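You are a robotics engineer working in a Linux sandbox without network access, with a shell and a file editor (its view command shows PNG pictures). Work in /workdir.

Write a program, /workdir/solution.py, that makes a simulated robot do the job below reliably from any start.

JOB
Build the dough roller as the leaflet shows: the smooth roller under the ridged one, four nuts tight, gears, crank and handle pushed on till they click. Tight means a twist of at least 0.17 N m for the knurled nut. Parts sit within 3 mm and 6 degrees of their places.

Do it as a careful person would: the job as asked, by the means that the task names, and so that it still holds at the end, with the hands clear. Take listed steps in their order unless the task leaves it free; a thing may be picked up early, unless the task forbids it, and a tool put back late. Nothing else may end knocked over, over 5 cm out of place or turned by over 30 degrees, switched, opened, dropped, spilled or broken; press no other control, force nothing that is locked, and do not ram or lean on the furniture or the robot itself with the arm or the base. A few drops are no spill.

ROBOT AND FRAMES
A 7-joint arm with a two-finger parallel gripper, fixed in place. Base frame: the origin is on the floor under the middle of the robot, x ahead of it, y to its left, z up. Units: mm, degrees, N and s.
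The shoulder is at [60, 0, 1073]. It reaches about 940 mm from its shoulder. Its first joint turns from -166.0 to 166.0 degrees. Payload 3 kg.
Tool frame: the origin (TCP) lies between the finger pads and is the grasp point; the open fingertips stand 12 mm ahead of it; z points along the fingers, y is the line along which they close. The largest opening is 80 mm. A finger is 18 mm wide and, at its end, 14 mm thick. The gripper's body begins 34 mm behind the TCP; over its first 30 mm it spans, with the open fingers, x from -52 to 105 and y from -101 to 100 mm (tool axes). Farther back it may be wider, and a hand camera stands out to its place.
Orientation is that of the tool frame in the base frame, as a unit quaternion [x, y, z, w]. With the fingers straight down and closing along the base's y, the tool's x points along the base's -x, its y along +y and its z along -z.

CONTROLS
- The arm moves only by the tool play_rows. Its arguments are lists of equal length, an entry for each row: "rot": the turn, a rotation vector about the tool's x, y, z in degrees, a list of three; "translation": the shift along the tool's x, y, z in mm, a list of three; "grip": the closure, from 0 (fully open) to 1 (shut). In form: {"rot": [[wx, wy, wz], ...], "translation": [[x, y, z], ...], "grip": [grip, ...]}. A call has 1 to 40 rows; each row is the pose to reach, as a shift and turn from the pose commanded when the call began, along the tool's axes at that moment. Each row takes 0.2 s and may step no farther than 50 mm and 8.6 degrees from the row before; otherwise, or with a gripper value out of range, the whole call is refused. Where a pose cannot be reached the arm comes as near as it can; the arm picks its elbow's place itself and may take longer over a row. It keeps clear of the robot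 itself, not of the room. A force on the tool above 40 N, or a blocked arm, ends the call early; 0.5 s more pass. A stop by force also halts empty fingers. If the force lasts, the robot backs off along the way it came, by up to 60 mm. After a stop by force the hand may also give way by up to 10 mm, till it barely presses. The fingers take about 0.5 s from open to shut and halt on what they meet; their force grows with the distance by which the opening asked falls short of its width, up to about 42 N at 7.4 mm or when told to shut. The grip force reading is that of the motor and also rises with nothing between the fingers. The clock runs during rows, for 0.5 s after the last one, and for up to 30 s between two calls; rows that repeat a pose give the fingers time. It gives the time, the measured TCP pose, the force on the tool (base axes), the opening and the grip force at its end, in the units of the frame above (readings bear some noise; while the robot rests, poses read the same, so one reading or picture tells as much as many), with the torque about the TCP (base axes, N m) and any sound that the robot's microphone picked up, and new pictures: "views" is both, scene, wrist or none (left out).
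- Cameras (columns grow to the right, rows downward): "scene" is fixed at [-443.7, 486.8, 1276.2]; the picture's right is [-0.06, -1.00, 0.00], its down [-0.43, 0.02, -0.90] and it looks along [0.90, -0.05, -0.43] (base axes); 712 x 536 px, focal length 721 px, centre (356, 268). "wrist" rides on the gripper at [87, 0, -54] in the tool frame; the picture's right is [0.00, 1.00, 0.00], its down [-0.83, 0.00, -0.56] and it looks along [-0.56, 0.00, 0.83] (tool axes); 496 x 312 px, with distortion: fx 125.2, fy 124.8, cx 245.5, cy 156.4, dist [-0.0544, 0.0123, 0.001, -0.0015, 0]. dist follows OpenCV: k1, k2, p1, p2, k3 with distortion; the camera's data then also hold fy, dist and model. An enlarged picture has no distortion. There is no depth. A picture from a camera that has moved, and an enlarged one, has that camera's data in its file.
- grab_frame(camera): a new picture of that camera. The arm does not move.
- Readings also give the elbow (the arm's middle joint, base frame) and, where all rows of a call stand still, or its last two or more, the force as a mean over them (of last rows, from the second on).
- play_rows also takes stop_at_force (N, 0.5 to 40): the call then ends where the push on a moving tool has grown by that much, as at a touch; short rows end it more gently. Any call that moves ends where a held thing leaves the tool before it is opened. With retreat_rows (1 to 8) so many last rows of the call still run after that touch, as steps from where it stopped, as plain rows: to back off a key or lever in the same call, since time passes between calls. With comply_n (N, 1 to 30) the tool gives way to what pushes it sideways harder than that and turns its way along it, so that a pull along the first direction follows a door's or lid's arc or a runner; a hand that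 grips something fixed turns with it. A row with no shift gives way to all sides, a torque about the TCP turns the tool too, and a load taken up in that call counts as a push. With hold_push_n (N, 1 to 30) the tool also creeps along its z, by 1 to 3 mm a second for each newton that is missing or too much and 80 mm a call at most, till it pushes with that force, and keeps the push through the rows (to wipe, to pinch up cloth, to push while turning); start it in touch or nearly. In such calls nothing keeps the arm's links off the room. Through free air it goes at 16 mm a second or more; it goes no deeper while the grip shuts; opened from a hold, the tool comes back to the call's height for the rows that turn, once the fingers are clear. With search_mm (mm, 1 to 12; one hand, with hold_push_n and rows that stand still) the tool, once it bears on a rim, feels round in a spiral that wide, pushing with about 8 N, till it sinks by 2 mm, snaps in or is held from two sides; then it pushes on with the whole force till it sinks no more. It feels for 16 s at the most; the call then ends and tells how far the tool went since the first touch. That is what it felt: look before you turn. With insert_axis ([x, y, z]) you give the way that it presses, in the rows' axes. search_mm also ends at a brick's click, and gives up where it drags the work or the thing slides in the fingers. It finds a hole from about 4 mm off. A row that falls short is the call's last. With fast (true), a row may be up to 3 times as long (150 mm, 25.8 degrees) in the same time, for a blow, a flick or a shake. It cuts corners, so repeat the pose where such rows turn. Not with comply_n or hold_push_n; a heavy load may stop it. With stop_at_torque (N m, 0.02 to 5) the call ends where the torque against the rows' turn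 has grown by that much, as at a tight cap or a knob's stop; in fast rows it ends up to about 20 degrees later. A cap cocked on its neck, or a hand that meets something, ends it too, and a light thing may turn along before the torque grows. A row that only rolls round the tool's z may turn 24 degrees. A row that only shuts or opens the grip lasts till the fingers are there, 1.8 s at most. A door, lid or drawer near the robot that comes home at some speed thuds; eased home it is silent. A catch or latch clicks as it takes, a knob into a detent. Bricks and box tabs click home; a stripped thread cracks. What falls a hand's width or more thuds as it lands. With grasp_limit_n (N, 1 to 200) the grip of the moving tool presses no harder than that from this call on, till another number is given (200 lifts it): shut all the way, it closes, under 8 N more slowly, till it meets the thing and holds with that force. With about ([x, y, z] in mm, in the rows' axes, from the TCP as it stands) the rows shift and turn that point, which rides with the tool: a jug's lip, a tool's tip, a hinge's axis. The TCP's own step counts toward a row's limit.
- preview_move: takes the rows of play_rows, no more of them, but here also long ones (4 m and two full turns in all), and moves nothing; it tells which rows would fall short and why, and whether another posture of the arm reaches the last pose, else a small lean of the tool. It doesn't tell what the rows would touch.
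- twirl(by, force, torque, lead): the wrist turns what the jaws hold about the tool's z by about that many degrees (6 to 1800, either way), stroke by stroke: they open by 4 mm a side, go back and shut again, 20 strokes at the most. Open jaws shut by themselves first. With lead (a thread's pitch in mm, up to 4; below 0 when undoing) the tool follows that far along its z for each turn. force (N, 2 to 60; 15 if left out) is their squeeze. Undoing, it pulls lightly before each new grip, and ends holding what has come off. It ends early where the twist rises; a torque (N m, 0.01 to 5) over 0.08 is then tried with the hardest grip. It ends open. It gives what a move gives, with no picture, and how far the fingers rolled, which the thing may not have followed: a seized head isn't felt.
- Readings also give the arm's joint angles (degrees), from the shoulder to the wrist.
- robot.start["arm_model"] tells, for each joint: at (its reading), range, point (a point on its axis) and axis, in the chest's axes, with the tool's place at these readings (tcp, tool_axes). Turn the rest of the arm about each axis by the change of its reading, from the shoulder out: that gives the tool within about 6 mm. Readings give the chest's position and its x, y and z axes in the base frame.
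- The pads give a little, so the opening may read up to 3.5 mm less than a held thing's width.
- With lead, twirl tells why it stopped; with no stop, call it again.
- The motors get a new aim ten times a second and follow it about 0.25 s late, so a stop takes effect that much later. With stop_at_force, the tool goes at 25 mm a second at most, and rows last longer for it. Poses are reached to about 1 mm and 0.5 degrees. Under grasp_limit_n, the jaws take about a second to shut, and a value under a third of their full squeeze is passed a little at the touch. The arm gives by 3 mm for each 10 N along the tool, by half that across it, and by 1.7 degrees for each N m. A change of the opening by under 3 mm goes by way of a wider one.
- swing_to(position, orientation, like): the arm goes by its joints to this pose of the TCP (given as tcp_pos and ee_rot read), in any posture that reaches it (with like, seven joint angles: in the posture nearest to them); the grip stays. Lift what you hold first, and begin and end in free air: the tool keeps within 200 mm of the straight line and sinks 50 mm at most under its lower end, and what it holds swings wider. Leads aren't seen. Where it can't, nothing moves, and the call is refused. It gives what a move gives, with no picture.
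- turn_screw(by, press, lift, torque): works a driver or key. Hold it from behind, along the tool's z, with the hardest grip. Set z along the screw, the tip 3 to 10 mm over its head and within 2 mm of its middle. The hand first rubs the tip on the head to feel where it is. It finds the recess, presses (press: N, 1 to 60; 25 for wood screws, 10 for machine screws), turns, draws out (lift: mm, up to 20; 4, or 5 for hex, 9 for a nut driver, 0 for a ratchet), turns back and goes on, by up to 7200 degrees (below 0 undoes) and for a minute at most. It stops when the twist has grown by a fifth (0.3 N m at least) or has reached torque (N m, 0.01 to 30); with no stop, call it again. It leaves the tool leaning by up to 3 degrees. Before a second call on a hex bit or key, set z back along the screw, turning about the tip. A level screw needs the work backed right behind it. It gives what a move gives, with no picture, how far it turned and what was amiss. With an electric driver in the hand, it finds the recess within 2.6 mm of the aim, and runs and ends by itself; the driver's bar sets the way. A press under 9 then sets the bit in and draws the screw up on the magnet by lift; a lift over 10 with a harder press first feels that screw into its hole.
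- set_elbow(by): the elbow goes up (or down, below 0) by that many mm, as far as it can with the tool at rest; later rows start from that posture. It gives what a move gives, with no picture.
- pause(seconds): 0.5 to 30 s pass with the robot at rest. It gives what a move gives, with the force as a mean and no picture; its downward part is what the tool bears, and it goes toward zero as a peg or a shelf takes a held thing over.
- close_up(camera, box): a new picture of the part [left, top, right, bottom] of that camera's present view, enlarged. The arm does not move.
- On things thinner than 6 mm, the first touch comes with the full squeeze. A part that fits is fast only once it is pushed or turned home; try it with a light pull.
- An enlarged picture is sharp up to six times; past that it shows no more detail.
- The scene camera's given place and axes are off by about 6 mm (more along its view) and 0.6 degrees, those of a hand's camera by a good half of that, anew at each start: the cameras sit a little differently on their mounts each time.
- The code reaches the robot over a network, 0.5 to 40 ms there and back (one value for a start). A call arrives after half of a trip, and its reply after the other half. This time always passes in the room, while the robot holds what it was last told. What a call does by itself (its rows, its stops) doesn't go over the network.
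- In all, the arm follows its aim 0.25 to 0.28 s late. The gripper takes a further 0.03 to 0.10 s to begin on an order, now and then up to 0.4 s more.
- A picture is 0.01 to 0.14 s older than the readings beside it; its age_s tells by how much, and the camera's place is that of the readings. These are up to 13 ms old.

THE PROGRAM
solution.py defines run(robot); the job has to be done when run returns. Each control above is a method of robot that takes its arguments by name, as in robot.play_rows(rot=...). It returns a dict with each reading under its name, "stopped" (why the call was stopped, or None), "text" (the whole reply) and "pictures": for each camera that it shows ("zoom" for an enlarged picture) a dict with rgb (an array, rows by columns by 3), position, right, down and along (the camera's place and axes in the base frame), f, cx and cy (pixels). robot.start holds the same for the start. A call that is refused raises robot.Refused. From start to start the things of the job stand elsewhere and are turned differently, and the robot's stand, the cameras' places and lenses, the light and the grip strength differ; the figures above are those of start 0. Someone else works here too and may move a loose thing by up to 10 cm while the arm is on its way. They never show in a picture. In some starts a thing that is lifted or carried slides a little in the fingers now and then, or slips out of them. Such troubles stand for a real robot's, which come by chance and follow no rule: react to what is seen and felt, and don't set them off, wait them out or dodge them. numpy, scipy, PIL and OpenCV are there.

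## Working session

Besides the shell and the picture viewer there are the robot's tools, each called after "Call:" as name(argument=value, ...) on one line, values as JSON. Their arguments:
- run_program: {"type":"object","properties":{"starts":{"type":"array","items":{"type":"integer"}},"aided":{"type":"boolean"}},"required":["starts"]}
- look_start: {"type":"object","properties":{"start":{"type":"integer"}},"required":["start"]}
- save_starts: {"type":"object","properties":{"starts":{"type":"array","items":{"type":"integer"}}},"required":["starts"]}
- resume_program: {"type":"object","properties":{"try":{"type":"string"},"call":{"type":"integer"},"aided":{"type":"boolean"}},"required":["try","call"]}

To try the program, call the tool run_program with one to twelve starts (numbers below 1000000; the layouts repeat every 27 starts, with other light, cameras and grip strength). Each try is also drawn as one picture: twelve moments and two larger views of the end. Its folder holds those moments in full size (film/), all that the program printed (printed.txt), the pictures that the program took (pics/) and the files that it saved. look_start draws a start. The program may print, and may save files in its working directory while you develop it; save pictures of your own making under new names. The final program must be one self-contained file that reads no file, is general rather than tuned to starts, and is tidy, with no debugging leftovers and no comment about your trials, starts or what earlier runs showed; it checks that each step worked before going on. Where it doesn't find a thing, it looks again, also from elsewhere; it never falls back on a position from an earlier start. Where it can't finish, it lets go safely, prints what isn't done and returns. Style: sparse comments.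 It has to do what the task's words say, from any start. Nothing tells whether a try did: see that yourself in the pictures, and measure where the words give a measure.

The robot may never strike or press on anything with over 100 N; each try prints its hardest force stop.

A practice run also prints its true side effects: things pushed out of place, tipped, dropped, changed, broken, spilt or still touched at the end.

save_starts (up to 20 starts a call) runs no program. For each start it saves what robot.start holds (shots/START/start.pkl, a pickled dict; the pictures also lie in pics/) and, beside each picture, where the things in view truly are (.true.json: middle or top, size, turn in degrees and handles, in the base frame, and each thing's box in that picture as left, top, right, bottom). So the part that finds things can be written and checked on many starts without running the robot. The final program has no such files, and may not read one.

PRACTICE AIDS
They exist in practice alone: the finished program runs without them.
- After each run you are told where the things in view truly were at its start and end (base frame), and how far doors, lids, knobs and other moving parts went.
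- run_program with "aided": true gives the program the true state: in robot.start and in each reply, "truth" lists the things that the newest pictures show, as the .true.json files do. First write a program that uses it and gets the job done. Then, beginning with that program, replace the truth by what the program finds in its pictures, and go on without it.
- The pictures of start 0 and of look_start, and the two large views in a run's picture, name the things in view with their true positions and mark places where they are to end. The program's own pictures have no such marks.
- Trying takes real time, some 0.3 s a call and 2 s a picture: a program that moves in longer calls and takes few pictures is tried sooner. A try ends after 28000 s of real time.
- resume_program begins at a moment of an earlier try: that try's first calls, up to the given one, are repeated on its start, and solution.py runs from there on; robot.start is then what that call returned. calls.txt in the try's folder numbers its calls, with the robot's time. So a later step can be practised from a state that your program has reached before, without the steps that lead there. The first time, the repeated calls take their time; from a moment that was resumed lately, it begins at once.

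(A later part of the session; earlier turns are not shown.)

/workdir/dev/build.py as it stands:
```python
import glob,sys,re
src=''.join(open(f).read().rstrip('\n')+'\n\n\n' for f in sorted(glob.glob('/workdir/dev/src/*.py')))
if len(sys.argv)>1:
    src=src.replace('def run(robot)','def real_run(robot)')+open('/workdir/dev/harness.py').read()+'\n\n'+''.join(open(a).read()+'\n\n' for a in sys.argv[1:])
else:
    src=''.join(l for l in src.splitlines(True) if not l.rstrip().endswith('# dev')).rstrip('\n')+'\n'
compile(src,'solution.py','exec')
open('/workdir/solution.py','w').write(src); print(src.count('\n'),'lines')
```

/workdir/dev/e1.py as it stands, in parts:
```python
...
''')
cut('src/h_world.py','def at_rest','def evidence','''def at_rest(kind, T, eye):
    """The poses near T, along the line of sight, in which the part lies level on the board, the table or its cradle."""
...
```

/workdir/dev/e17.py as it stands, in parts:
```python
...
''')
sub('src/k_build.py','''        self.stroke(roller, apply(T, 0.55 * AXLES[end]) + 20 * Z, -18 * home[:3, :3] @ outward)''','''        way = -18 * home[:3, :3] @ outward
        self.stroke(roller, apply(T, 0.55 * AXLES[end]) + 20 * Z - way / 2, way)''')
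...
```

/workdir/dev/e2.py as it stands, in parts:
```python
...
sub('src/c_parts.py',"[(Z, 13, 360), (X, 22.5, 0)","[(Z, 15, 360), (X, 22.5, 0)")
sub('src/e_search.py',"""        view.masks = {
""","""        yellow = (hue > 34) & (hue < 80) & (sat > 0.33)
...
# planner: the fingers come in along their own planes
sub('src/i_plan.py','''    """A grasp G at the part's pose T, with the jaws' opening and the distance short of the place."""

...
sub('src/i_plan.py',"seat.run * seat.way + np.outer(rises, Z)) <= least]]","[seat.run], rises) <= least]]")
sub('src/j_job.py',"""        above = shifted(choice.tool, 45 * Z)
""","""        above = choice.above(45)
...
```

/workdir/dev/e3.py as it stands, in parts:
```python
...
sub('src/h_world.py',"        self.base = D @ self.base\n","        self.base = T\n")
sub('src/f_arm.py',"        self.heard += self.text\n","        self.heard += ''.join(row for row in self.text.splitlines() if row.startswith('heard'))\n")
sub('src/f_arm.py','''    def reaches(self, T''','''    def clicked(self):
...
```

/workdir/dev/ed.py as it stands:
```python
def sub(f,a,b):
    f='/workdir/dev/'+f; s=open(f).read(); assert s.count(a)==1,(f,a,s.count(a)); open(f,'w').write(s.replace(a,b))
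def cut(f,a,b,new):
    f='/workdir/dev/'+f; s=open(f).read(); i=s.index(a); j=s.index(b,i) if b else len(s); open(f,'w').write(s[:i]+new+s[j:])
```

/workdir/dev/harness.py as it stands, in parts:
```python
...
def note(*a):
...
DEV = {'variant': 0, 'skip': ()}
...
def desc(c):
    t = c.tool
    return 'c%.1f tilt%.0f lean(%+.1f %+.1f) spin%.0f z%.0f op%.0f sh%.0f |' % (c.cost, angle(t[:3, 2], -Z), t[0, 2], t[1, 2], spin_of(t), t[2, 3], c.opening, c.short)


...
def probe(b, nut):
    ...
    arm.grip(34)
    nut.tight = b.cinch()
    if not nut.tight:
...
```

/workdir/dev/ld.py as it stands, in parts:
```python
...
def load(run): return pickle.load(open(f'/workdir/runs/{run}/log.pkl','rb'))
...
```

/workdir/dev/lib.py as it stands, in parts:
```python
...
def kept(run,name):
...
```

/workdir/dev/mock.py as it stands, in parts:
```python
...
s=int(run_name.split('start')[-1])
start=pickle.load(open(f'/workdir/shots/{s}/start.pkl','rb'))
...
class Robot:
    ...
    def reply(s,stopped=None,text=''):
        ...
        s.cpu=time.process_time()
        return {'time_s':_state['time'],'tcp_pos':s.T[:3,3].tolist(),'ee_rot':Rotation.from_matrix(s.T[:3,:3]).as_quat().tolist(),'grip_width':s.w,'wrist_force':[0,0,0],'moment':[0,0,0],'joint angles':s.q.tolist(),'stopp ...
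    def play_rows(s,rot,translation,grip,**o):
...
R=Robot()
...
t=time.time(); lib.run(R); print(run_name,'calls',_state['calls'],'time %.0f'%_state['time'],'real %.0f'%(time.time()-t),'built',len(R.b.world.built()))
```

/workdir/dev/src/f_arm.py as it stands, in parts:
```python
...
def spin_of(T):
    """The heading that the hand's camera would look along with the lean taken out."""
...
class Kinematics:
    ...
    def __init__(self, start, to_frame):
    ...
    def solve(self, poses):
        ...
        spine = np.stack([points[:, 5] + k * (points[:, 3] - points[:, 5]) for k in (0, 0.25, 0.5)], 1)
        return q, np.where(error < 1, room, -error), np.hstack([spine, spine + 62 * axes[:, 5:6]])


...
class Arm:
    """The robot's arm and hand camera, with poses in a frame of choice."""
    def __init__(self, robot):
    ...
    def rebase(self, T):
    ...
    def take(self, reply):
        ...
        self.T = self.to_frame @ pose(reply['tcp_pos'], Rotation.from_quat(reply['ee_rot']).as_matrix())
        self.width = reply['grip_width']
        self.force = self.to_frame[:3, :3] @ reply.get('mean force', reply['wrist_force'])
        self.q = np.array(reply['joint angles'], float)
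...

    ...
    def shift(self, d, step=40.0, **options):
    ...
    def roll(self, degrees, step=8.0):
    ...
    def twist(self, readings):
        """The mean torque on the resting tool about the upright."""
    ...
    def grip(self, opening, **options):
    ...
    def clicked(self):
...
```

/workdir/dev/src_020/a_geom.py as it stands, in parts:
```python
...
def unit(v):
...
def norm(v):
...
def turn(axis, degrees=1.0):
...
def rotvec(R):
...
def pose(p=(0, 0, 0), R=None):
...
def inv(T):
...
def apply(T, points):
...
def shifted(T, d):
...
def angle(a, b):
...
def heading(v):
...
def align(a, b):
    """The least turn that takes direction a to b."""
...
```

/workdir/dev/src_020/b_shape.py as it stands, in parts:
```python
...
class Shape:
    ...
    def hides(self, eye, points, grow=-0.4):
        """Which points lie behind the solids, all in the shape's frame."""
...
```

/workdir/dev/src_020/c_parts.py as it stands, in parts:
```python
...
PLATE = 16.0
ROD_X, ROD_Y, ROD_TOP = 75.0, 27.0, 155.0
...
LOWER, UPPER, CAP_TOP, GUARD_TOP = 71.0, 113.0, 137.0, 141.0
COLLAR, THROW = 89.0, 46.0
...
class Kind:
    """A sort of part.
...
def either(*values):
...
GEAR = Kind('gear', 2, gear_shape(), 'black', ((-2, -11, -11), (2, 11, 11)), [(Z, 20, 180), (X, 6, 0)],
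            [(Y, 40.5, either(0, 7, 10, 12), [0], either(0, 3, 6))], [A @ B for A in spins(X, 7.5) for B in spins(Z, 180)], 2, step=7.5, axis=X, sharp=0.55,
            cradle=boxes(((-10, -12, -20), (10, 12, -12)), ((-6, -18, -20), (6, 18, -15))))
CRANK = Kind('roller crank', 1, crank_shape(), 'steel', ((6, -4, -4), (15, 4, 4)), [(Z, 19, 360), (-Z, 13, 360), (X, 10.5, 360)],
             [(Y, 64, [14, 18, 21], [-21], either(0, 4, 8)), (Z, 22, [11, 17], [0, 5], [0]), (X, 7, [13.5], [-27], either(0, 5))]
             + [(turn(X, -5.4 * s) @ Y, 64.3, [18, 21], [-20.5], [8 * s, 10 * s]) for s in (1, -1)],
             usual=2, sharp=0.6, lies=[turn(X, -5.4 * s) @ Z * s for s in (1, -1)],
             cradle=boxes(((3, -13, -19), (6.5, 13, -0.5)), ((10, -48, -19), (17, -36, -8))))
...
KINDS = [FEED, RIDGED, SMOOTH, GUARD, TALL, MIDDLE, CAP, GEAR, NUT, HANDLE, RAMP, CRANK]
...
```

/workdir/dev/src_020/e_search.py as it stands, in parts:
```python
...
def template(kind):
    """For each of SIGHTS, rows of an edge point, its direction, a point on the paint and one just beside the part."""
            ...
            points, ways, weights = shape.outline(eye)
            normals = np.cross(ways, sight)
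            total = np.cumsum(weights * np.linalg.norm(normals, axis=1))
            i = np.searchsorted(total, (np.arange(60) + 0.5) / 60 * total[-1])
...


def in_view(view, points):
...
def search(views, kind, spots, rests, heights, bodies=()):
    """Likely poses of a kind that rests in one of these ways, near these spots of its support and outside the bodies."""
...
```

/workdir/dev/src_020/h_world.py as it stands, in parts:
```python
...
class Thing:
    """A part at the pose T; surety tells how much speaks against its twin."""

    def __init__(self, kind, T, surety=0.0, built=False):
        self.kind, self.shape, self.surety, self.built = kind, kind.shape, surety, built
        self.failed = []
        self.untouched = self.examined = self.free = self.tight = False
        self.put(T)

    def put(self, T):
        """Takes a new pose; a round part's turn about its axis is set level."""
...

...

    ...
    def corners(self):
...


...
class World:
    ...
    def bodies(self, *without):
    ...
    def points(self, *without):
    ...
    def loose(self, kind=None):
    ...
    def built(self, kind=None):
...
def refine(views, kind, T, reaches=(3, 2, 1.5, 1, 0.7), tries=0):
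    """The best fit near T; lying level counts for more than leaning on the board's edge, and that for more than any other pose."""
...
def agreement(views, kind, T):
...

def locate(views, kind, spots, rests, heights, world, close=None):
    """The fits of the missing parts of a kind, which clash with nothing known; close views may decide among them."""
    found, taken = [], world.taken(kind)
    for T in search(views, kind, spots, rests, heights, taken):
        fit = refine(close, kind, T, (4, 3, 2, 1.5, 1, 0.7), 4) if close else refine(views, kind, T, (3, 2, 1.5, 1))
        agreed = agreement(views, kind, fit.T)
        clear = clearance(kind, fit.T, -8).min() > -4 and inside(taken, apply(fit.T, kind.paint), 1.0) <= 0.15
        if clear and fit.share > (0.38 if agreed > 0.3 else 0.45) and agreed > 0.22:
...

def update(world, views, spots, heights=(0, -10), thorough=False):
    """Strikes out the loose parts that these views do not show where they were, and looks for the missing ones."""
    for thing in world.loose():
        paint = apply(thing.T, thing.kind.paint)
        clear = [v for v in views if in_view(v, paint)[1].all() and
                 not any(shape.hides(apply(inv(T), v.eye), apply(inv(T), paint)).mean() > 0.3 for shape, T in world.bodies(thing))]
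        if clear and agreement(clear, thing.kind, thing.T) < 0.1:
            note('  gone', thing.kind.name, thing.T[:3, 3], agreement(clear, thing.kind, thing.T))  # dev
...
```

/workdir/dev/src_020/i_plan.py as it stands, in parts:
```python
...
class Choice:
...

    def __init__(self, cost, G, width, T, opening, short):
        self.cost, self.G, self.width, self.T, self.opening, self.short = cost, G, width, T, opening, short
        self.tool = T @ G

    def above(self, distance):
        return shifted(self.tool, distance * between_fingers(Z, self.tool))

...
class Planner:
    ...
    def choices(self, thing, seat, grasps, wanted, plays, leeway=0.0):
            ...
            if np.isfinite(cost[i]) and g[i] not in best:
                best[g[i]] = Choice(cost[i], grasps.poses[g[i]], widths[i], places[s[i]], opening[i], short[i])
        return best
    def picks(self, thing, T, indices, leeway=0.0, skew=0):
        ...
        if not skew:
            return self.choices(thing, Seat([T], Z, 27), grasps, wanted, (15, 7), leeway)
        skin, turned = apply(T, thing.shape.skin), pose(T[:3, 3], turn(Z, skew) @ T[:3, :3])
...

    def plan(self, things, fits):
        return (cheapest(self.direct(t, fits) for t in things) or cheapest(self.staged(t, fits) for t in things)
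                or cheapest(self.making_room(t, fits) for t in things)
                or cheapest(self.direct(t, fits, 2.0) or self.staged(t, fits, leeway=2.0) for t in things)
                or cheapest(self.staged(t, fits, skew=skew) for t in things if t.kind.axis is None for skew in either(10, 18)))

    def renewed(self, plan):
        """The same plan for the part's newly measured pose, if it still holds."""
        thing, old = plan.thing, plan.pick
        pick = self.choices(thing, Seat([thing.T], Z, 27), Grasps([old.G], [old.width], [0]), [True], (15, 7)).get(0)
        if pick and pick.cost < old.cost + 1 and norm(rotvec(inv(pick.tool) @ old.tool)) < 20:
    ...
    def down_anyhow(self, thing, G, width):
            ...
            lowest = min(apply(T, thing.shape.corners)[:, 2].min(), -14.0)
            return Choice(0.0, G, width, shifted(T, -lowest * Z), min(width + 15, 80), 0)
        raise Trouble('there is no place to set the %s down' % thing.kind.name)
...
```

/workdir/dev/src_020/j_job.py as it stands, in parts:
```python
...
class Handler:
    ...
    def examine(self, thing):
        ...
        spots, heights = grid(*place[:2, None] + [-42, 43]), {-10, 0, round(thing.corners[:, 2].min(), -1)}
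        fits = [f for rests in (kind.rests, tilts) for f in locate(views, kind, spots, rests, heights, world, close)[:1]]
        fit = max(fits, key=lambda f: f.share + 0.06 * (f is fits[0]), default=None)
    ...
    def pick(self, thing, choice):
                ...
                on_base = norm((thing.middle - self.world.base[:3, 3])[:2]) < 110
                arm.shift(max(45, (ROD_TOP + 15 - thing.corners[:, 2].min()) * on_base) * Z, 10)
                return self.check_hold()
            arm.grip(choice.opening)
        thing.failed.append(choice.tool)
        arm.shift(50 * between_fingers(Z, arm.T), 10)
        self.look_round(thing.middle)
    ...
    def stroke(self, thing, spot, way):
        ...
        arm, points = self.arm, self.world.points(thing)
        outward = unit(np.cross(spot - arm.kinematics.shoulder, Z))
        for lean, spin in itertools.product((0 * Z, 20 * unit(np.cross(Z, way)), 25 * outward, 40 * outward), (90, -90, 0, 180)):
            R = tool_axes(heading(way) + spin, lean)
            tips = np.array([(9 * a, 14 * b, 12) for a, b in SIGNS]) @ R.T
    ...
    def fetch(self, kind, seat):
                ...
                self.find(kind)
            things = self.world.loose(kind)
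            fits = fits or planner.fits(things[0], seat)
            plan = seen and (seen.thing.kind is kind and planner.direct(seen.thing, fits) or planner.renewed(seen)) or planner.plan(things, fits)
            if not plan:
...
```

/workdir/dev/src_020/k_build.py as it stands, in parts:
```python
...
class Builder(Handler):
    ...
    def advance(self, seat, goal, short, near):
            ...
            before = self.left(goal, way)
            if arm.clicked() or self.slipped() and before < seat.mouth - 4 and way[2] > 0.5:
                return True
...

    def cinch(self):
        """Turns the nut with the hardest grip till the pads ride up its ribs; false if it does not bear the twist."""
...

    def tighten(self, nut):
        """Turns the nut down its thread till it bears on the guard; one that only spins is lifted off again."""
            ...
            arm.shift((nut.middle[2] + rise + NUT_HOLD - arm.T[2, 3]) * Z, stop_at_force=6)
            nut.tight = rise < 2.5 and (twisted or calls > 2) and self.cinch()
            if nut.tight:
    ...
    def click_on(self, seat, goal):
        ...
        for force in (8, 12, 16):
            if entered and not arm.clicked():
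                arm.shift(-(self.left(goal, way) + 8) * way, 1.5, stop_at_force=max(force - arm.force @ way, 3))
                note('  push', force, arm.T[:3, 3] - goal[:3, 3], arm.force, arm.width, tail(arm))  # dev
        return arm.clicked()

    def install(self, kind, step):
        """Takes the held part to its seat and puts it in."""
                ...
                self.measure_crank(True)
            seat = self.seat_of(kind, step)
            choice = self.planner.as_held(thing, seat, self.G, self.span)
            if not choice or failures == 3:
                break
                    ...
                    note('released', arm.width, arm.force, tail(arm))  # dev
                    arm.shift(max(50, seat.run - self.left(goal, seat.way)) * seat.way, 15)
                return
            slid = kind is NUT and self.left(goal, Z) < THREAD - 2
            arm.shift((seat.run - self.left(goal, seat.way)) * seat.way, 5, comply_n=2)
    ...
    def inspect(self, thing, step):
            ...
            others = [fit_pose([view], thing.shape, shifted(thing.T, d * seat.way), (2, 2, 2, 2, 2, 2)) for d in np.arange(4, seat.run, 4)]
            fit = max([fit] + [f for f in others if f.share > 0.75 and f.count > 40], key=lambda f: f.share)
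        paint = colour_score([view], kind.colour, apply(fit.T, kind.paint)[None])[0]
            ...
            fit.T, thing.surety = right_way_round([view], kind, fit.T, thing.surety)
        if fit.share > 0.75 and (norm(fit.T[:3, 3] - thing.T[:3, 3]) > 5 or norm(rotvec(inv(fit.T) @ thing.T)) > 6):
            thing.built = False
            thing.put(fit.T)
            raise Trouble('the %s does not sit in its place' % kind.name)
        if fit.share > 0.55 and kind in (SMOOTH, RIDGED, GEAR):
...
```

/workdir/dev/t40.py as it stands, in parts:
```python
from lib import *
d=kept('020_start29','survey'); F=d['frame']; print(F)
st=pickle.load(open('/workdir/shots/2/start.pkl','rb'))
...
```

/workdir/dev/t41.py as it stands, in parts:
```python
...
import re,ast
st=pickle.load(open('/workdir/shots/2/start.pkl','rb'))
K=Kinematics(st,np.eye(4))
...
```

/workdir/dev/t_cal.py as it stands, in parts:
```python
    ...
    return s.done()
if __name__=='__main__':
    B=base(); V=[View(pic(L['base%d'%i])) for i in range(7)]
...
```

```bash
cd /workdir/dev; cat > e23.py <<'E'
from ed import *
# grip force, wrist swing
sub('src/f_arm.py',"""        self.width = reply['grip_width']
""","""        self.width, self.squeeze = reply['grip_width'], reply['grip_force']
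""")
sub('src/f_arm.py',"""        return q, np.where(error < 1, room, -error), np.hstack([spine, spine + 62 * axes[:, 5:6]])
""","""        balls = np.hstack([spine, spine + 62 * axes[:, 5:6]])
        # With the forearm nearly along the tool, the wrist may lie far round the tool's axis.
        swing = np.radians(np.clip(56 - 2 * q[:, 5:6], 0, 80)) * R[:, :, 2]
        swung = [(balls[:, ::3] - p[:, None]) @ Rotation.from_rotvec(k * swing).as_matrix() + p[:, None] for k in (-1, 1)]
        return q, np.where(error < 1, room, -error), np.hstack([balls] + swung)
""")
# template guard
sub('src/e_search.py',"""            normals = np.cross(ways, sight)
""","""            if len(points) < 10:
                rows.append(rows[-1])
                continue
            normals = np.cross(ways, sight)
""")
# hidden views
sub('src/h_world.py','''def locate(views, kind, spots, rests, heights, world, close=None):
    """The fits of the missing parts of a kind, which clash with nothing known; close views may decide among them."""
    found, taken = [], world.taken(kind)
    for T in search(views, kind, spots, rests, heights, taken):
        fit = refine(close, kind, T, (4, 3, 2, 1.5, 1, 0.7), 4) if close else refine(views, kind, T, (3, 2, 1.5, 1))
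        agreed = agreement(views, kind, fit.T)
''','''def showing(views, points, bodies):
    """The views in which none of the bodies hides much of these points."""
    return [v for v in views if in_view(v, points)[1].all() and
            not any(shape.hides(apply(inv(T), v.eye), apply(inv(T), points)).mean() > 0.3 for shape, T in bodies)]


def locate(views, kind, spots, rests, heights, world, close=None, guesses=()):
    """The fits of the missing parts of a kind, which clash with nothing known; close views may decide among them."""
    found, taken, work = [], world.taken(kind), [(world.work(), world.base)]
    for T in [*guesses, *search(views, kind, spots, rests, heights, taken)]:
        hidden = [v for v in showing(views, apply(T, kind.paint), []) if not showing([v], apply(T, kind.paint), work)]
        shown = [v for v in views if v not in hidden] or views
        fit = refine(close, kind, T, (4, 3, 2, 1.5, 1, 0.7), 4) if close else refine(shown, kind, T, (3, 2, 1.5, 1))
        agreed = agreement(shown, kind, fit.T)
''')
sub('src/h_world.py','''        paint = apply(thing.T, thing.kind.paint)
        clear = [v for v in views if in_view(v, paint)[1].all() and
                 not any(shape.hides(apply(inv(T), v.eye), apply(inv(T), paint)).mean() > 0.3 for shape, T in world.bodies(thing))]
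''','''        clear = showing(views, apply(thing.T, thing.kind.paint), world.bodies(thing))
''')
sub('src/j_job.py',"locate(views, kind, spots, rests, heights, world, close)[:1]]","locate(views, kind, spots, rests, heights, world, close, [thing.T])[:1]]")
# threaded parts
sub('src/h_world.py','''    """A part at the pose T; surety tells how much speaks against its twin."""''','''    """A part at the pose T; surety tells how much speaks against its twin, and way is the direction in which it comes free."""''')
sub('src/h_world.py',"""        self.failed = []
""","""        self.failed, self.way = [], Z
""")
sub('src/i_plan.py','''    def __init__(self, cost, G, width, T, opening, short):
        self.cost, self.G, self.width, self.T, self.opening, self.short = cost, G, width, T, opening, short
        self.tool = T @ G
''','''    def __init__(self, cost, G, width, T, opening, short=0, way=Z):
        self.cost, self.G, self.width, self.T, self.opening, self.short = cost, G, width, T, opening, short
        self.tool, self.way = T @ G, way
''')
sub('src/i_plan.py',"between_fingers(Z, self.tool)","between_fingers(self.way, self.tool)")
sub('src/i_plan.py',"places[s[i]], opening[i], short[i])","places[s[i]], opening[i], short[i], seat.way)")
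sub('src/i_plan.py',"min(width + 15, 80), 0)","min(width + 15, 80))")
sub('src/i_plan.py',"            return self.choices(thing, Seat([T], Z, 27), grasps, wanted, (15, 7), leeway)","            return self.choices(thing, Seat([T], thing.way if T is thing.T else Z, 27), grasps, wanted, (15, 7), leeway)")
sub('src/i_plan.py',"Seat([thing.T], Z, 27), Grasps([old.G]","Seat([thing.T], thing.way, 27), Grasps([old.G]")
sub('src/j_job.py',"""                arm.shift(max(45, (ROD_TOP + 15 - thing.corners[:, 2].min()) * on_base) * Z, 10)
                return self.check_hold()
""","""                if thing.way[2] < 0.5:
                    arm.shift(45 * thing.way, 4, comply_n=2)
                else:
                    arm.shift(max(45, (ROD_TOP + 15 - thing.corners[:, 2].min()) * on_base) * Z, 10)
                thing.way = Z
                return self.check_hold()
""")
sub('src/j_job.py',"arm.shift(50 * between_fingers(Z, arm.T), 10)","arm.shift(50 * between_fingers(thing.way, arm.T), 10)")
sub('src/j_job.py',"""            things = self.world.loose(kind)
""","""            things = self.world.loose(kind)
            things = [t for t in things if norm(t.T[:3, 3] - seat.poses[0][:3, 3]) < 32] or things
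""")
sub('src/k_build.py',"self.slipped() and before < seat.mouth - 4 and way[2] > 0.5:","self.slipped() and before < seat.mouth - 4:")
sub('src/k_build.py',"""            if entered and not arm.clicked():
""","""            if entered and not arm.clicked() and not self.slipped():
""")
sub('src/k_build.py',"""        return arm.clicked()

    def install""","""        return arm.clicked() or entered and self.slipped()

    def install""")
sub('src/k_build.py',"""                    arm.shift(max(50, seat.run - self.left(goal, seat.way)) * seat.way, 15)
""","""                    arm.shift(max(50, seat.run - self.left(goal, seat.way)) * seat.way, 15)
                    thing.tight = arm.clicked()
""")
sub('src/k_build.py',"""        if fit.share > 0.75 and (norm(fit.T[:3, 3] - thing.T[:3, 3]) > 5 or norm(rotvec(inv(fit.T) @ thing.T)) > 6):
            thing.built = False
            thing.put(fit.T)
""","""        awry = norm(fit.T[:3, 3] - thing.T[:3, 3]) > 5 or norm(rotvec(inv(fit.T) @ thing.T)) > 6
        if fit.share > 0.75 and awry or seat.way[2] < 0.5 and not thing.tight:
            thing.built, thing.way, thing.examined = False, seat.way, seat.way[2] < 0.5
            thing.put(fit.T)
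""")
sub('src/k_build.py',"[f for f in others if f.share > 0.75 and f.count > 40]","[f for f in others if (f.share > 0.75 or unlatched) and f.count > 40]")
sub('src/k_build.py',"if fit.share > 0.75 and awry or seat.way[2] < 0.5 and not thing.tight:","if fit.share > 0.75 and awry or unlatched:")
sub('src/k_build.py',"""        seat = self.seat_of(kind, step)
        if seat.way[2] < 0.5 or norm(self.arm.T""","""        seat = self.seat_of(kind, step)
        unlatched = seat.way[2] < 0.5 and not thing.tight
        if seat.way[2] < 0.5 or norm(self.arm.T""")
# cinch
cut('src/k_build.py',"    def cinch(self):","    def tighten(",'''    def cinch(self, degrees):
        """Turns the nut with the hardest grip till the pads ride up its ribs; tells the twist that it bears, and the squeeze."""
        arm, twists, widths, borne = self.arm, [], [], 0.0
        arm.roll(min(-12 - degrees - arm.q[6], 0))
        arm.grip(0)
        arm.roll(degrees, 3)
        squeeze = arm.squeeze
        while borne < TIGHT + 0.02 and len(widths) < 20:
            arm.roll(3)
            twists.append(arm.twist(4))
            widths.append(arm.width)
            borne = max(borne, np.convolve(twists[-5:], (0.5, 0.5)).max() * (arm.width > min(widths) + 0.6))
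        note('  cinch', borne, squeeze, arm.q[6], np.array(twists), np.array(widths))  # dev
        arm.grip(34)
        return borne, squeeze

    def bears_twist(self):
        """Weak jaws give their full twist only while they turn, so they turn on well past the stop and are asked for less at rest."""
        if self.cinch(48)[0] > TIGHT + 0.02:
            return True
        borne, squeeze = self.cinch(105)
        return borne > min(TIGHT + 0.02, 0.0048 * max(squeeze, 18))

''')
sub('src/k_build.py',"and self.cinch()","and self.bears_twist()")
sub('harness.py',"b.cinch()","b.bears_twist()")
sub('mock.py',"'grip_width':s.w,","'grip_width':s.w,'grip_force':40,")
E
python e23.py; grep -h "cinch" ../runs/020_start33/log.txt ../runs/020_start46/log.txt ../runs/020_start41/log.txt -A1 | sed -E 's/  +/ /g' | cut -c1-420 | head -12; cat mkthings.py
```

```text
[501 872 1030] cinch False 92.70 [-0.06 -0.06 -0.1 -0.08 0.09 0.14 0.07 0.13 0.09 0.08 0.03 0.03 0.02 -0.01 -0.09 -0.08 -0.09 -0.05 -0.14 0. 0.12 0.14 0.11 0.09 0.08 0.07 0.05 0.01 -0.02 -0.02 -0.04 -0.07 -0.08
 -0.1 -0.01 0.1 ] [22.7 22.7 22.2 21.7 21.7 22. 22.6 22.6 22.9 22.9 23. 23.1 23.1 23.1 23.1 23. 22.6 22.3 22.3 21.9 22. 22.1 22.5 22.9 23.1 23.4 23.4 23.4 23.4 23.1 22.7 22.9 22.5 22. 21.7 21.7]
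--
[691 1165 1491] cinch False 91.80 [ 0.03 -0.03 -0.07 -0.05 -0.08 -0.08 0.09 0.11 0.09 0.11 0.08 0.09 0.1 0.05 -0.03 0.02 -0.06 -0.06 -0.05 -0.09 -0.08 0.07 0.11 0.13 0.11 0.1 0.04 0.05 0.07 0.03 0. -0.05 -0.05
 -0.07 -0.09 -0.12] [23.3 23.1 23. 22.7 22.5 21.7 21.6 22.2 22.4 22.4 23. 23.2 23.1 23.1 23.1 23.1 23. 22.7 22.6 22.4 22. 21.9 22.1 22.3 22.5 23.1 22.7 22.8 23.4 23.4 23.4 23.4 22.9 22.6 22.2 21.8]
--
[878 1379 1821] cinch False 72.70 [ 0.1 0.09 0.09 0.1 0.07 -0. 0.02 -0.03 -0.02 -0.04 -0.06 -0.09 -0.07 0.11 0.13 0.11 0.11 0.09 0.08 0.07 0.06 0.01 -0.01 0.02 -0.04 -0.06 -0.08 -0.09 0.07 0.14 0.11 0.11 0.08
 0.07 0.07 0.03] [22.1 22.9 23. 23.1 23.2 23.2 23.2 23.2 22.9 23. 22.6 22.3 22. 21.9 21.7 22.3 22.8 22.8 23.2 23.2 23.2 23.2 23.2 23.2 22.9 22.5 22.3 21.9 21.8 22.1 22.1 22.6 23. 23.1 23.2 23.2]
--
[1072 1617 2152] cinch False 89.60 [-0.01 -0.04 -0.07 -0.06 -0.08 -0.16 -0.04 0.09 0.13 0.1 0.1 0.12 0.06 0.04 0.03 -0.04 -0. -0.05 -0.06 -0.07 -0.08 -0.08 0.1 0.15 0.13 0.11 0.1 0.06 0.07 0.03 -0.01 -0.02 -0.06
 -0.06 -0.08 -0.07] [23.1 23.3 23.2 22.7 22.2 22. 21.7 21.7 22. 22.2 22.7 22.9 22.9 23. 23.3 23.3 23.1 23. 22.7 22.7 22.3 21.7 21.6 22. 22.3 22.7 23. 22.9 23. 23.1 23.1 23.1 23.2 23.1 22.7 22.3]
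--
import sys,time
from lib import *
import lib
lib.note=lambda *a:None
for r in sys.argv[1:]:
    t=time.time(); views,frame=survey_data(r,40); w=World()
    update(w,views,grid((-600,540),(-250,270)))
    miss=[k.name for k in KINDS if w.missing(k)]
    if miss: update(w,views,grid((-600,540),(-250,270)),thorough=True)
    pickle.dump([(t.kind.name,t.T) for t in w.things],open(f'/tmp/things_{r}.pkl','wb'))
    odd=[(t.kind.name,np.round(t.T[:3,3]).tolist(),np.round(t.T[2,:3],2).tolist()) for t in w.things if np.abs(t.T[2,:3]).max()<.997]
    print(r,len(views),'%.0fs'%(time.time()-t),'missing',miss,[k.name for k in KINDS if w.missing(k)],len(w.cradles),odd,flush=True)
```

```bash
cd /workdir/dev; cat > t42.py <<'E'
from lib import *
import time
def desc(c):
    t=c.tool
    return 'c%.1f tilt%.0f lean(%+.1f %+.1f) spin%.0f z%.0f op%.0f sh%.0f |'%(c.cost,angle(t[:3,2],-Z),t[0,2],t[1,2],spin_of(t),t[2,3],c.opening,c.short)
def world_of(d):
    w=World(); K={k.name:k for k in KINDS}
    for n,T in d['bodies']:
        if n=='BASE': w.base=T
        elif n.endswith('/c'): w.cradles.append((K[n[:-2]],T))
        elif n!='EASEL': w.things.append(Thing(K[n],T,built=norm(T[:2,3]-w.base[:2,3])<125 and T[2,3]>25))
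    return w
if __name__=='__main__':
  for nm in ('exam806','exam818'):
    d=kept('020_start29',nm); w=world_of(d); kind=CRANK
    for v in d['close']: v.blockers+=[(s,T,-0.5) for s,T in w.bodies()]
    place=apply(d['T'],kind.shape.middle)
    t=time.time()
    f=locate(d['views'],kind,grid(*place[:2,None]+[-42,43]),kind.rests,{-10,0},w,d['close'],[d['T']]); print(nm,time.time()-t,[(x.share,x.T[:3,3]) for x in f])
  d=kept('020_start29','exam806'); w=world_of(d)
  class R: start=pickle.load(open('/workdir/shots/2/start.pkl','rb'))
  arm=Arm(R); arm.rebase(kept('020_start29','survey')['frame']); P=Planner(arm,w)
  th=Thing(CRANK,d['T']); w.things.append(th)
  fits=P.fits(th,leaflet()[17][1].on(w.base)); p=P.plan([th],fits); print(p and (p.final,p.pick.width,desc(p.pick),desc(p.place)))
  for ww in (World(),w):
    kind = Kind('base', 1, ww.work(), 'green', ((-95, -70, PLATE), (-62, -45, PLATE)), [(Z, PLATE, 360)], [])
    t=time.time(); print(template(kind).shape,time.time()-t)
  # threaded
  for name,T in (('crank',w.base@pose((COLLAR+14,0,LOWER),turn(X,90))),):
    th.put(T); th.way=X; p=P.plan([th],fits); print(name,p and (p.final,p.pick.width,desc(p.pick),desc(p.place)))
  w.things.remove(th)
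  for g in sorted(w.built(GEAR),key=lambda g:-g.T[2,3]):
    for dx in (0,3,10):
      g.built=False; g.way=X; T0=g.T; g.put(shifted(T0,dx*X))
      fits=P.fits(g,leaflet()[15+(g.T[2,3]>90)][1].on(w.base)); p=P.plan([g],fits); print('gear',g.T[:3,3],p and (p.final,p.pick.width,desc(p.pick),desc(p.place))); g.put(T0)
    w.things.remove(g)
E
python t42.py; ls /tmp/things_*
```

```text
  found roller crank 1.102782944357571 0.7066936355442118 [106.3  -59.75  10.85] [-0.    0.09 -1.  ]
  twin roller crank 0.0 0.0 -0.9955399259421991
exam806 6.577631950378418 [(0.7066936355442118, array([106.3 , -59.75,  10.85]))]
  found roller crank 1.1272898597566055 0.7545045748019087 [105.65 -59.94  10.78] [-0.    0.09 -1.  ]
  twin roller crank 0.0 0.0 -0.9954855566803862
exam818 6.262747287750244 [(0.7545045748019087, array([105.65, -59.94,  10.78]))]
None
(140, 60, 4, 3) 0.4019935131072998
(140, 60, 4, 3) 4.628648042678833
crank None
gear [ 93.97  -0.98 113.  ] (True, np.float64(40.5), 'c0.4 tilt15 lean(-0.3 +0.0) spin-0 z113 op56 sh0 |', 'c0.3 tilt15 lean(-0.3 +0.0) spin-0 z113 op46 sh0 |')
gear [ 96.97  -0.98 113.  ] (True, np.float64(40.5), 'c0.2 tilt15 lean(-0.3 +0.0) spin-0 z113 op56 sh0 |', 'c0.3 tilt15 lean(-0.3 +0.0) spin-0 z113 op46 sh0 |')
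gear [103.97  -0.98 113.  ] (True, np.float64(40.5), 'c0.2 tilt15 lean(-0.3 +0.0) spin-0 z113 op56 sh0 |', 'c0.3 tilt15 lean(-0.3 +0.0) spin-0 z113 op46 sh0 |')
gear [94.23 -0.98 71.  ] (True, np.float64(40.5), 'c1.6 tilt45 lean(-0.7 +0.0) spin180 z77 op56 sh0 |', 'c1.5 tilt45 lean(-0.7 +0.0) spin180 z77 op46 sh0 |')
gear [97.23 -0.98 71.  ] (True, np.float64(40.5), 'c1.4 tilt45 lean(-0.7 +0.0) spin180 z77 op56 sh0 |', 'c1.5 tilt45 lean(-0.7 +0.0) spin180 z77 op46 sh0 |')
gear [104.23  -0.98  71.  ] (True, np.float64(40.5), 'c1.4 tilt45 lean(-0.7 +0.0) spin180 z77 op56 sh0 |', 'c1.5 tilt45 lean(-0.7 +0.0) spin180 z77 op46 sh0 |')
/tmp/things_007_start0.pkl
/tmp/things_007_start1.pkl
/tmp/things_007_start5.pkl
/tmp/things_007_start8.pkl
/tmp/things_008_start14.pkl
/tmp/things_008_start19.pkl
/tmp/things_008_start2.pkl
/tmp/things_008_start3.pkl
/tmp/things_008_start6.pkl
/tmp/things_008_start9.pkl
/tmp/things_014_start0.pkl
/tmp/things_014_start1.pkl
/tmp/things_014_start3.pkl
/tmp/things_014_start5.pkl
/tmp/things_014_start6.pkl
/tmp/things_014_start7.pkl
/tmp/things_014_start8.pkl
/tmp/things_016_start11.pkl
/tmp/things_016_start12.pkl
/tmp/things_016_start4.pkl
/tmp/things_016_start7.pkl
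```

```bash
cd /workdir/dev; cat > e24.py <<'E'
from ed import *
sub('src/i_plan.py','''    def plan(self, things, fits):
''','''    def anyhow(self, thing):
        """Any pick that gets the part out of where it lies."""
        costs = grasps_of(thing.kind).costs
        return cheapest(Plan(pick.cost + costs[g], thing, pick, None, False) for g, pick in self.picks(thing, thing.T, range(len(costs))).items())

    def plan(self, things, fits):
''')
sub('src/i_plan.py',"""for skew in either(10, 18)))
""","""for skew in either(10, 18))
                or cheapest(self.anyhow(t) for t in things if t.examined))
""")
for f in ('harness.py','mock.py','t42.py'):
    sub(f,"def desc(c):\n","def desc(c):\n    if not c: return 'None'\n")
E
python e24.py; cat > t43.py <<'E'
from t42 import *
import lib
lib.tail=lambda a:''
d=kept('020_start29','exam806'); w=world_of(d)
class R: start=pickle.load(open('/workdir/shots/2/start.pkl','rb'))
h=Handler(R); h.arm.rebase(kept('020_start29','survey')['frame']); h.world=h.planner.world=w; P=h.planner
h.go=lambda T:None; h.arm.play=lambda *a,**k:False
th=Thing(CRANK,d['T']); w.things.append(th); th.examined=True
fits=P.fits(th,leaflet()[17][1].on(w.base))
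def go():
  for i in range(3):
    p=P.plan([th],fits); print(th.T[:3,3],p and (p.final,p.pick.width,desc(p.pick),desc(p.place)))
    if p: return
    try: h.pull_clear(th)
    except Trouble as e: print(e); w.things.append(th); return
go()
th.put(w.base@pose((COLLAR+14,0,LOWER),turn(X,90))); th.way=X; go(); th.way=Z
rng=np.random.default_rng(1)
n=0
while n<10:
    T=pose((rng.uniform(100,150),rng.uniform(-60,60),11),turn(Z,rng.uniform(0,360))@align(CRANK.lies[n%2],Z))
    sk=apply(T,CRANK.shape.skin)
    if not 101<sk[:,0].min()<112: continue
    n+=1; th.put(T); print('--',heading(T[:3,0])); go()
E
python t43.py 2>&1 | cut -c1-200
```

```text
[105.68 -60.41  10.94] None
  stroke roller crank [115.86 -59.69  21.42] [50.  0.  0.] [ 22.5 -10.9   0. ] 90
  on it [-523.54  -57.84  270.28] [-0.14 -0.28 -0.6 ] 
  stroked [-523.54  -57.84  270.28] [-0.14 -0.28 -0.6 ] 
[135.68 -60.41  10.94] (True, np.float64(64.3), 'c2.1 tilt45 lean(-0.7 -0.2) spin14 z19 op79 sh0 |', 'c1.7 tilt45 lean(-0.7 +0.1) spin2 z81 op70 sh0 |')
[103.02  -1.01  71.  ] (False, np.float64(22.0), 'c1.9 tilt45 lean(-0.7 +0.0) spin-0 z71 op37 sh0 |', 'None')
-- -10.82685124219226
[113.84 -40.72  11.  ] (True, np.float64(64.3), 'c2.6 tilt45 lean(-0.7 +0.1) spin-11 z19 op79 sh0 |', 'c1.7 tilt45 lean(-0.7 -0.1) spin-2 z81 op70 sh0 |')
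-- -135.54368800649988
[125.8 -46.1  11. ] None
the roller crank cannot be grasped as it lies
-- 169.8874989691645
[143.06  45.18  11.  ] None
the roller crank cannot be grasped as it lies
-- 53.65728841345651
[138.44   3.08  11.  ] None
  stroke roller crank [145.82  10.12  21.48] [50.  0.  0.] [ 0. 20.  0.] 180
  on it [-537.94 -124.41  272.75] [-0.14 -0.28 -0.6 ] 
  stroked [-537.94 -124.41  272.75] [-0.14 -0.28 -0.6 ] 
[168.44   3.08  11.  ] (False, np.float64(64.3), 'c1.1 tilt15 lean(-0.2 -0.2) spin-126 z19 op79 sh0 |', 'c0.8 tilt15 lean(+0.2 +0.2) spin45 z19 op79 sh0 |')
-- -21.263692441715392
[115.45 -12.53  11.  ] None
the roller crank cannot be grasped as it lies
-- -133.08560804034786
[130.28  36.72  11.  ] None
the roller crank cannot be grasped as it lies
-- 90.45632814158945
[114.38  33.93  11.  ] None
the roller crank cannot be grasped as it lies
-- 48.28823104384198
[135.87 -26.84  11.  ] None
  stroke roller crank [143.88 -20.52  21.48] [50.  0.  0.] [ 0. 20.  0.] 180
  on it [-536.    -93.77  272.75] [-0.14 -0.28 -0.6 ] 
  stroked [-536.    -93.77  272.75] [-0.14 -0.28 -0.6 ] 
[165.87 -26.84  11.  ] (True, np.float64(64.3), 'c2.0 tilt45 lean(-0.5 -0.5) spin48 z19 op79 sh0 |', 'c1.7 tilt45 lean(-0.7 +0.1) spin2 z81 op70 sh0 |')
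-- 125.77836919395442
[132.29  53.63  11.  ] None
the roller crank cannot be grasped as it lies
-- -152.74614227792452
[124.95  -9.06  11.  ] None
the roller crank cannot be grasped as it lies
```

```bash
cd /workdir/dev; cat > e25.py <<'E'
from ed import *
sub('src/j_job.py',"""        outward = unit(np.cross(spot - arm.kinematics.shoulder, Z))
        for lean, spin in itertools.product((0 * Z, 20 * unit(np.cross(Z, way)), 25 * outward, 40 * outward), (90, -90, 0, 180)):
""","""        outward, back = unit(np.cross(spot - arm.kinematics.shoulder, Z)), unit(np.cross(Z, way))
        for lean, spin in itertools.product((0 * Z, 20 * back, 25 * outward, 40 * outward, 35 * back, 50 * back), (90, -90, 0, 180)):
""")
E
python e25.py; python t43.py 2>&1 | grep -v "on it\|stroked" | cut -c1-140; (for r in 014_start0 014_start1 014_start3 014_start5 014_start6 014_start7 014_start8 016_start4 016_start11 016_start12; do echo $r; done) | xargs -P 5 -I{} sh -c 'python mock.py {} > /tmp/m_{}.txt 2>&1'; for f in /tmp/m_*.txt; do grep -c "plan" $f; grep "TROUBLE\|COLLIDE\|built\|Error" $f | cut -c1-150; done; nproc
```

```text
[105.68 -60.41  10.94] None
  stroke roller crank [115.86 -59.69  21.42] [50.  0.  0.] [ 22.5 -10.9   0. ] 90
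[135.68 -60.41  10.94] (True, np.float64(64.3), 'c2.1 tilt45 lean(-0.7 -0.2) spin14 z19 op79 sh0 |', 'c1.7 tilt45 lean(-0.7 +0.1) spin2 z81 
[103.02  -1.01  71.  ] (False, np.float64(22.0), 'c1.9 tilt45 lean(-0.7 +0.0) spin-0 z71 op37 sh0 |', 'None')
-- -10.82685124219226
[113.84 -40.72  11.  ] (True, np.float64(64.3), 'c2.6 tilt45 lean(-0.7 +0.1) spin-11 z19 op79 sh0 |', 'c1.7 tilt45 lean(-0.7 -0.1) spin-2 z8
-- -135.54368800649988
[125.8 -46.1  11. ] None
the roller crank cannot be grasped as it lies
-- 169.8874989691645
[143.06  45.18  11.  ] None
  stroke roller crank [132.86  45.2   21.48] [ 43.3 -25.    0. ] [17.5  30.31 -0.  ] 90
[169.04  30.18  11.  ] (False, np.float64(64.3), 'c1.8 tilt30 lean(-0.4 +0.2) spin-28 z19 op80 sh0 |', 'c1.8 tilt30 lean(+0.4 +0.4) spin-135
-- 53.65728841345651
[138.44   3.08  11.  ] None
  stroke roller crank [145.82  10.12  21.48] [50.  0.  0.] [ 0. 20.  0.] 180
[168.44   3.08  11.  ] (False, np.float64(64.3), 'c1.1 tilt15 lean(-0.2 -0.2) spin-126 z19 op79 sh0 |', 'c0.8 tilt15 lean(+0.2 +0.2) spin45 
-- -21.263692441715392
[115.45 -12.53  11.  ] None
the roller crank cannot be grasped as it lies
-- -133.08560804034786
[130.28  36.72  11.  ] None
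the roller crank cannot be grasped as it lies
-- 90.45632814158945
[114.38  33.93  11.  ] None
the roller crank cannot be grasped as it lies
-- 48.28823104384198
[135.87 -26.84  11.  ] None
  stroke roller crank [143.88 -20.52  21.48] [50.  0.  0.] [ 0. 20.  0.] 180
[165.87 -26.84  11.  ] (True, np.float64(64.3), 'c2.0 tilt45 lean(-0.5 -0.5) spin48 z19 op79 sh0 |', 'c1.7 tilt45 lean(-0.7 +0.1) spin2 z81 
-- 125.77836919395442
[132.29  53.63  11.  ] None
the roller crank cannot be grasped as it lies
-- -152.74614227792452
[124.95  -9.06  11.  ] None
the roller crank cannot be grasped as it lies
2
014_start0 calls 541 time 883 real 133 built 19
4
014_start1 calls 545 time 928 real 158 built 19
2
014_start3 calls 542 time 875 real 132 built 19
6
014_start5 calls 543 time 910 real 156 built 19
2
014_start6 calls 556 time 916 real 146 built 19
2
014_start7 calls 558 time 932 real 119 built 19
1
014_start8 calls 542 time 874 real 110 built 19
0
016_start11 calls 527 time 840 real 94 built 19
6
016_start12 calls 554 time 897 real 96 built 19
2
016_start4 calls 527 time 849 real 96 built 19
2
```

```bash
cd /workdir/dev; cat > e26.py <<'E'
from ed import *
sub('src/j_job.py',"""        outward, back = unit(np.cross(spot - arm.kinematics.shoulder, Z)), unit(np.cross(Z, way))
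        for lean, spin in itertools.product((0 * Z, 20 * back, 25 * outward, 40 * outward, 35 * back, 50 * back), (90, -90, 0, 180)):
""","""        sides = [turn(Z, a) @ unit(np.cross(Z, way)) for a in (0, 45, -45, 90, -90, 135, -135, 180)]
        leans = [0 * Z] + [tilt * side for tilt in (20, 35, 50) for side in sides]
        for lean, spin in itertools.product(leans, (90, -90, 0, 180, 45, -45, 135, -135)):
""")
E
python e26.py; time python t43.py 2>&1 | grep -v "on it\|stroked" | cut -c1-110
```

```text
[105.68 -60.41  10.94] None
  stroke roller crank [115.86 -59.69  21.42] [50.  0.  0.] [20.  0.  0.] 90
[135.68 -60.41  10.94] (True, np.float64(64.3), 'c2.1 tilt45 lean(-0.7 -0.2) spin14 z19 op79 sh0 |', 'c1.7 til
[103.02  -1.01  71.  ] (False, np.float64(22.0), 'c1.9 tilt45 lean(-0.7 +0.0) spin-0 z71 op37 sh0 |', 'None')
-- -10.82685124219226
[113.84 -40.72  11.  ] (True, np.float64(64.3), 'c2.6 tilt45 lean(-0.7 +0.1) spin-11 z19 op79 sh0 |', 'c1.7 ti
-- -135.54368800649988
[125.8 -46.1  11. ] None
  stroke roller crank [117.39 -51.87  21.48] [50.  0.  0.] [ 0. 35.  0.] 135
[155.8 -46.1  11. ] None
  stroke roller crank [147.39 -51.87  21.48] [25.  43.3  0. ] [-17.32  10.     0.  ] 90
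[170.8  -20.12  11.  ] (False, np.float64(64.3), 'c1.7 tilt30 lean(-0.4 -0.4) spin44 z19 op79 sh0 |', 'c1.5 ti
-- 169.8874989691645
[143.06  45.18  11.  ] None
  stroke roller crank [132.86  45.2   21.48] [ 43.3 -25.    0. ] [-5.18 19.32  0.  ] -135
[169.04  30.18  11.  ] (False, np.float64(64.3), 'c1.8 tilt30 lean(-0.4 +0.2) spin-28 z19 op80 sh0 |', 'c1.8 t
-- 53.65728841345651
[138.44   3.08  11.  ] None
  stroke roller crank [145.82  10.12  21.48] [50.  0.  0.] [ 0. 20.  0.] 180
[168.44   3.08  11.  ] (False, np.float64(64.3), 'c1.1 tilt15 lean(-0.2 -0.2) spin-126 z19 op79 sh0 |', 'c0.8 
-- -21.263692441715392
[115.45 -12.53  11.  ] None
the roller crank cannot be grasped as it lies
-- -133.08560804034786
[130.28  36.72  11.  ] None
  stroke roller crank [122.12  30.59  21.48] [50.  0.  0.] [-24.75  24.75   0.  ] 180
[160.28  36.72  11.  ] (False, np.float64(64.3), 'c0.7 tilt15 lean(-0.2 -0.2) spin47 z19 op79 sh0 |', 'c0.8 ti
-- 90.45632814158945
[114.38  33.93  11.  ] None
the roller crank cannot be grasped as it lies
-- 48.28823104384198
[135.87 -26.84  11.  ] None
  stroke roller crank [143.88 -20.52  21.48] [50.  0.  0.] [ 0. 20.  0.] 180
[165.87 -26.84  11.  ] (True, np.float64(64.3), 'c2.0 tilt45 lean(-0.5 -0.5) spin48 z19 op79 sh0 |', 'c1.7 til
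-- 125.77836919395442
[132.29  53.63  11.  ] None
  stroke roller crank [124.97  60.75  21.48] [ 25.  -43.3   0. ] [ 9.06 33.81  0.  ] -90
[147.29  27.65  11.  ] None
  stroke roller crank [139.97  34.77  21.48] [ 43.3 -25.    0. ] [-5.18 19.32  0.  ] -90
[173.27  12.65  11.  ] (False, np.float64(64.3), 'c3.3 tilt45 lean(-0.4 +0.6) spin-54 z17 op79 sh0 |', 'c3.5 t
-- -152.74614227792452
[124.95  -9.06  11.  ] None
the roller crank cannot be grasped as it lies
real	0m22.620s
user	0m22.448s
sys	0m0.269s
```

```bash
cd /workdir/dev; cat > x_run.py <<'E'
CONFIG = {29: {'unlatch': ['roller crank']}, 1: {'unlatch': ['gear', 'crank handle']}}


def configure(start):
    DEV.update(CONFIG.get(start, {}))
    click_on = Builder.click_on

    def short_of_click(self, seat, goal):
        if self.held.kind.name in DEV.get('unlatch', ()):
            DEV['unlatch'].remove(self.held.kind.name)
            note('INJECT unlatched')
            return self.advance(seat, goal, 6, 2)
        return click_on(self, seat, goal)
    Builder.click_on = short_of_click
E
python build.py x_run.py; cp -r src src_023
```

```text
2585 lines
```

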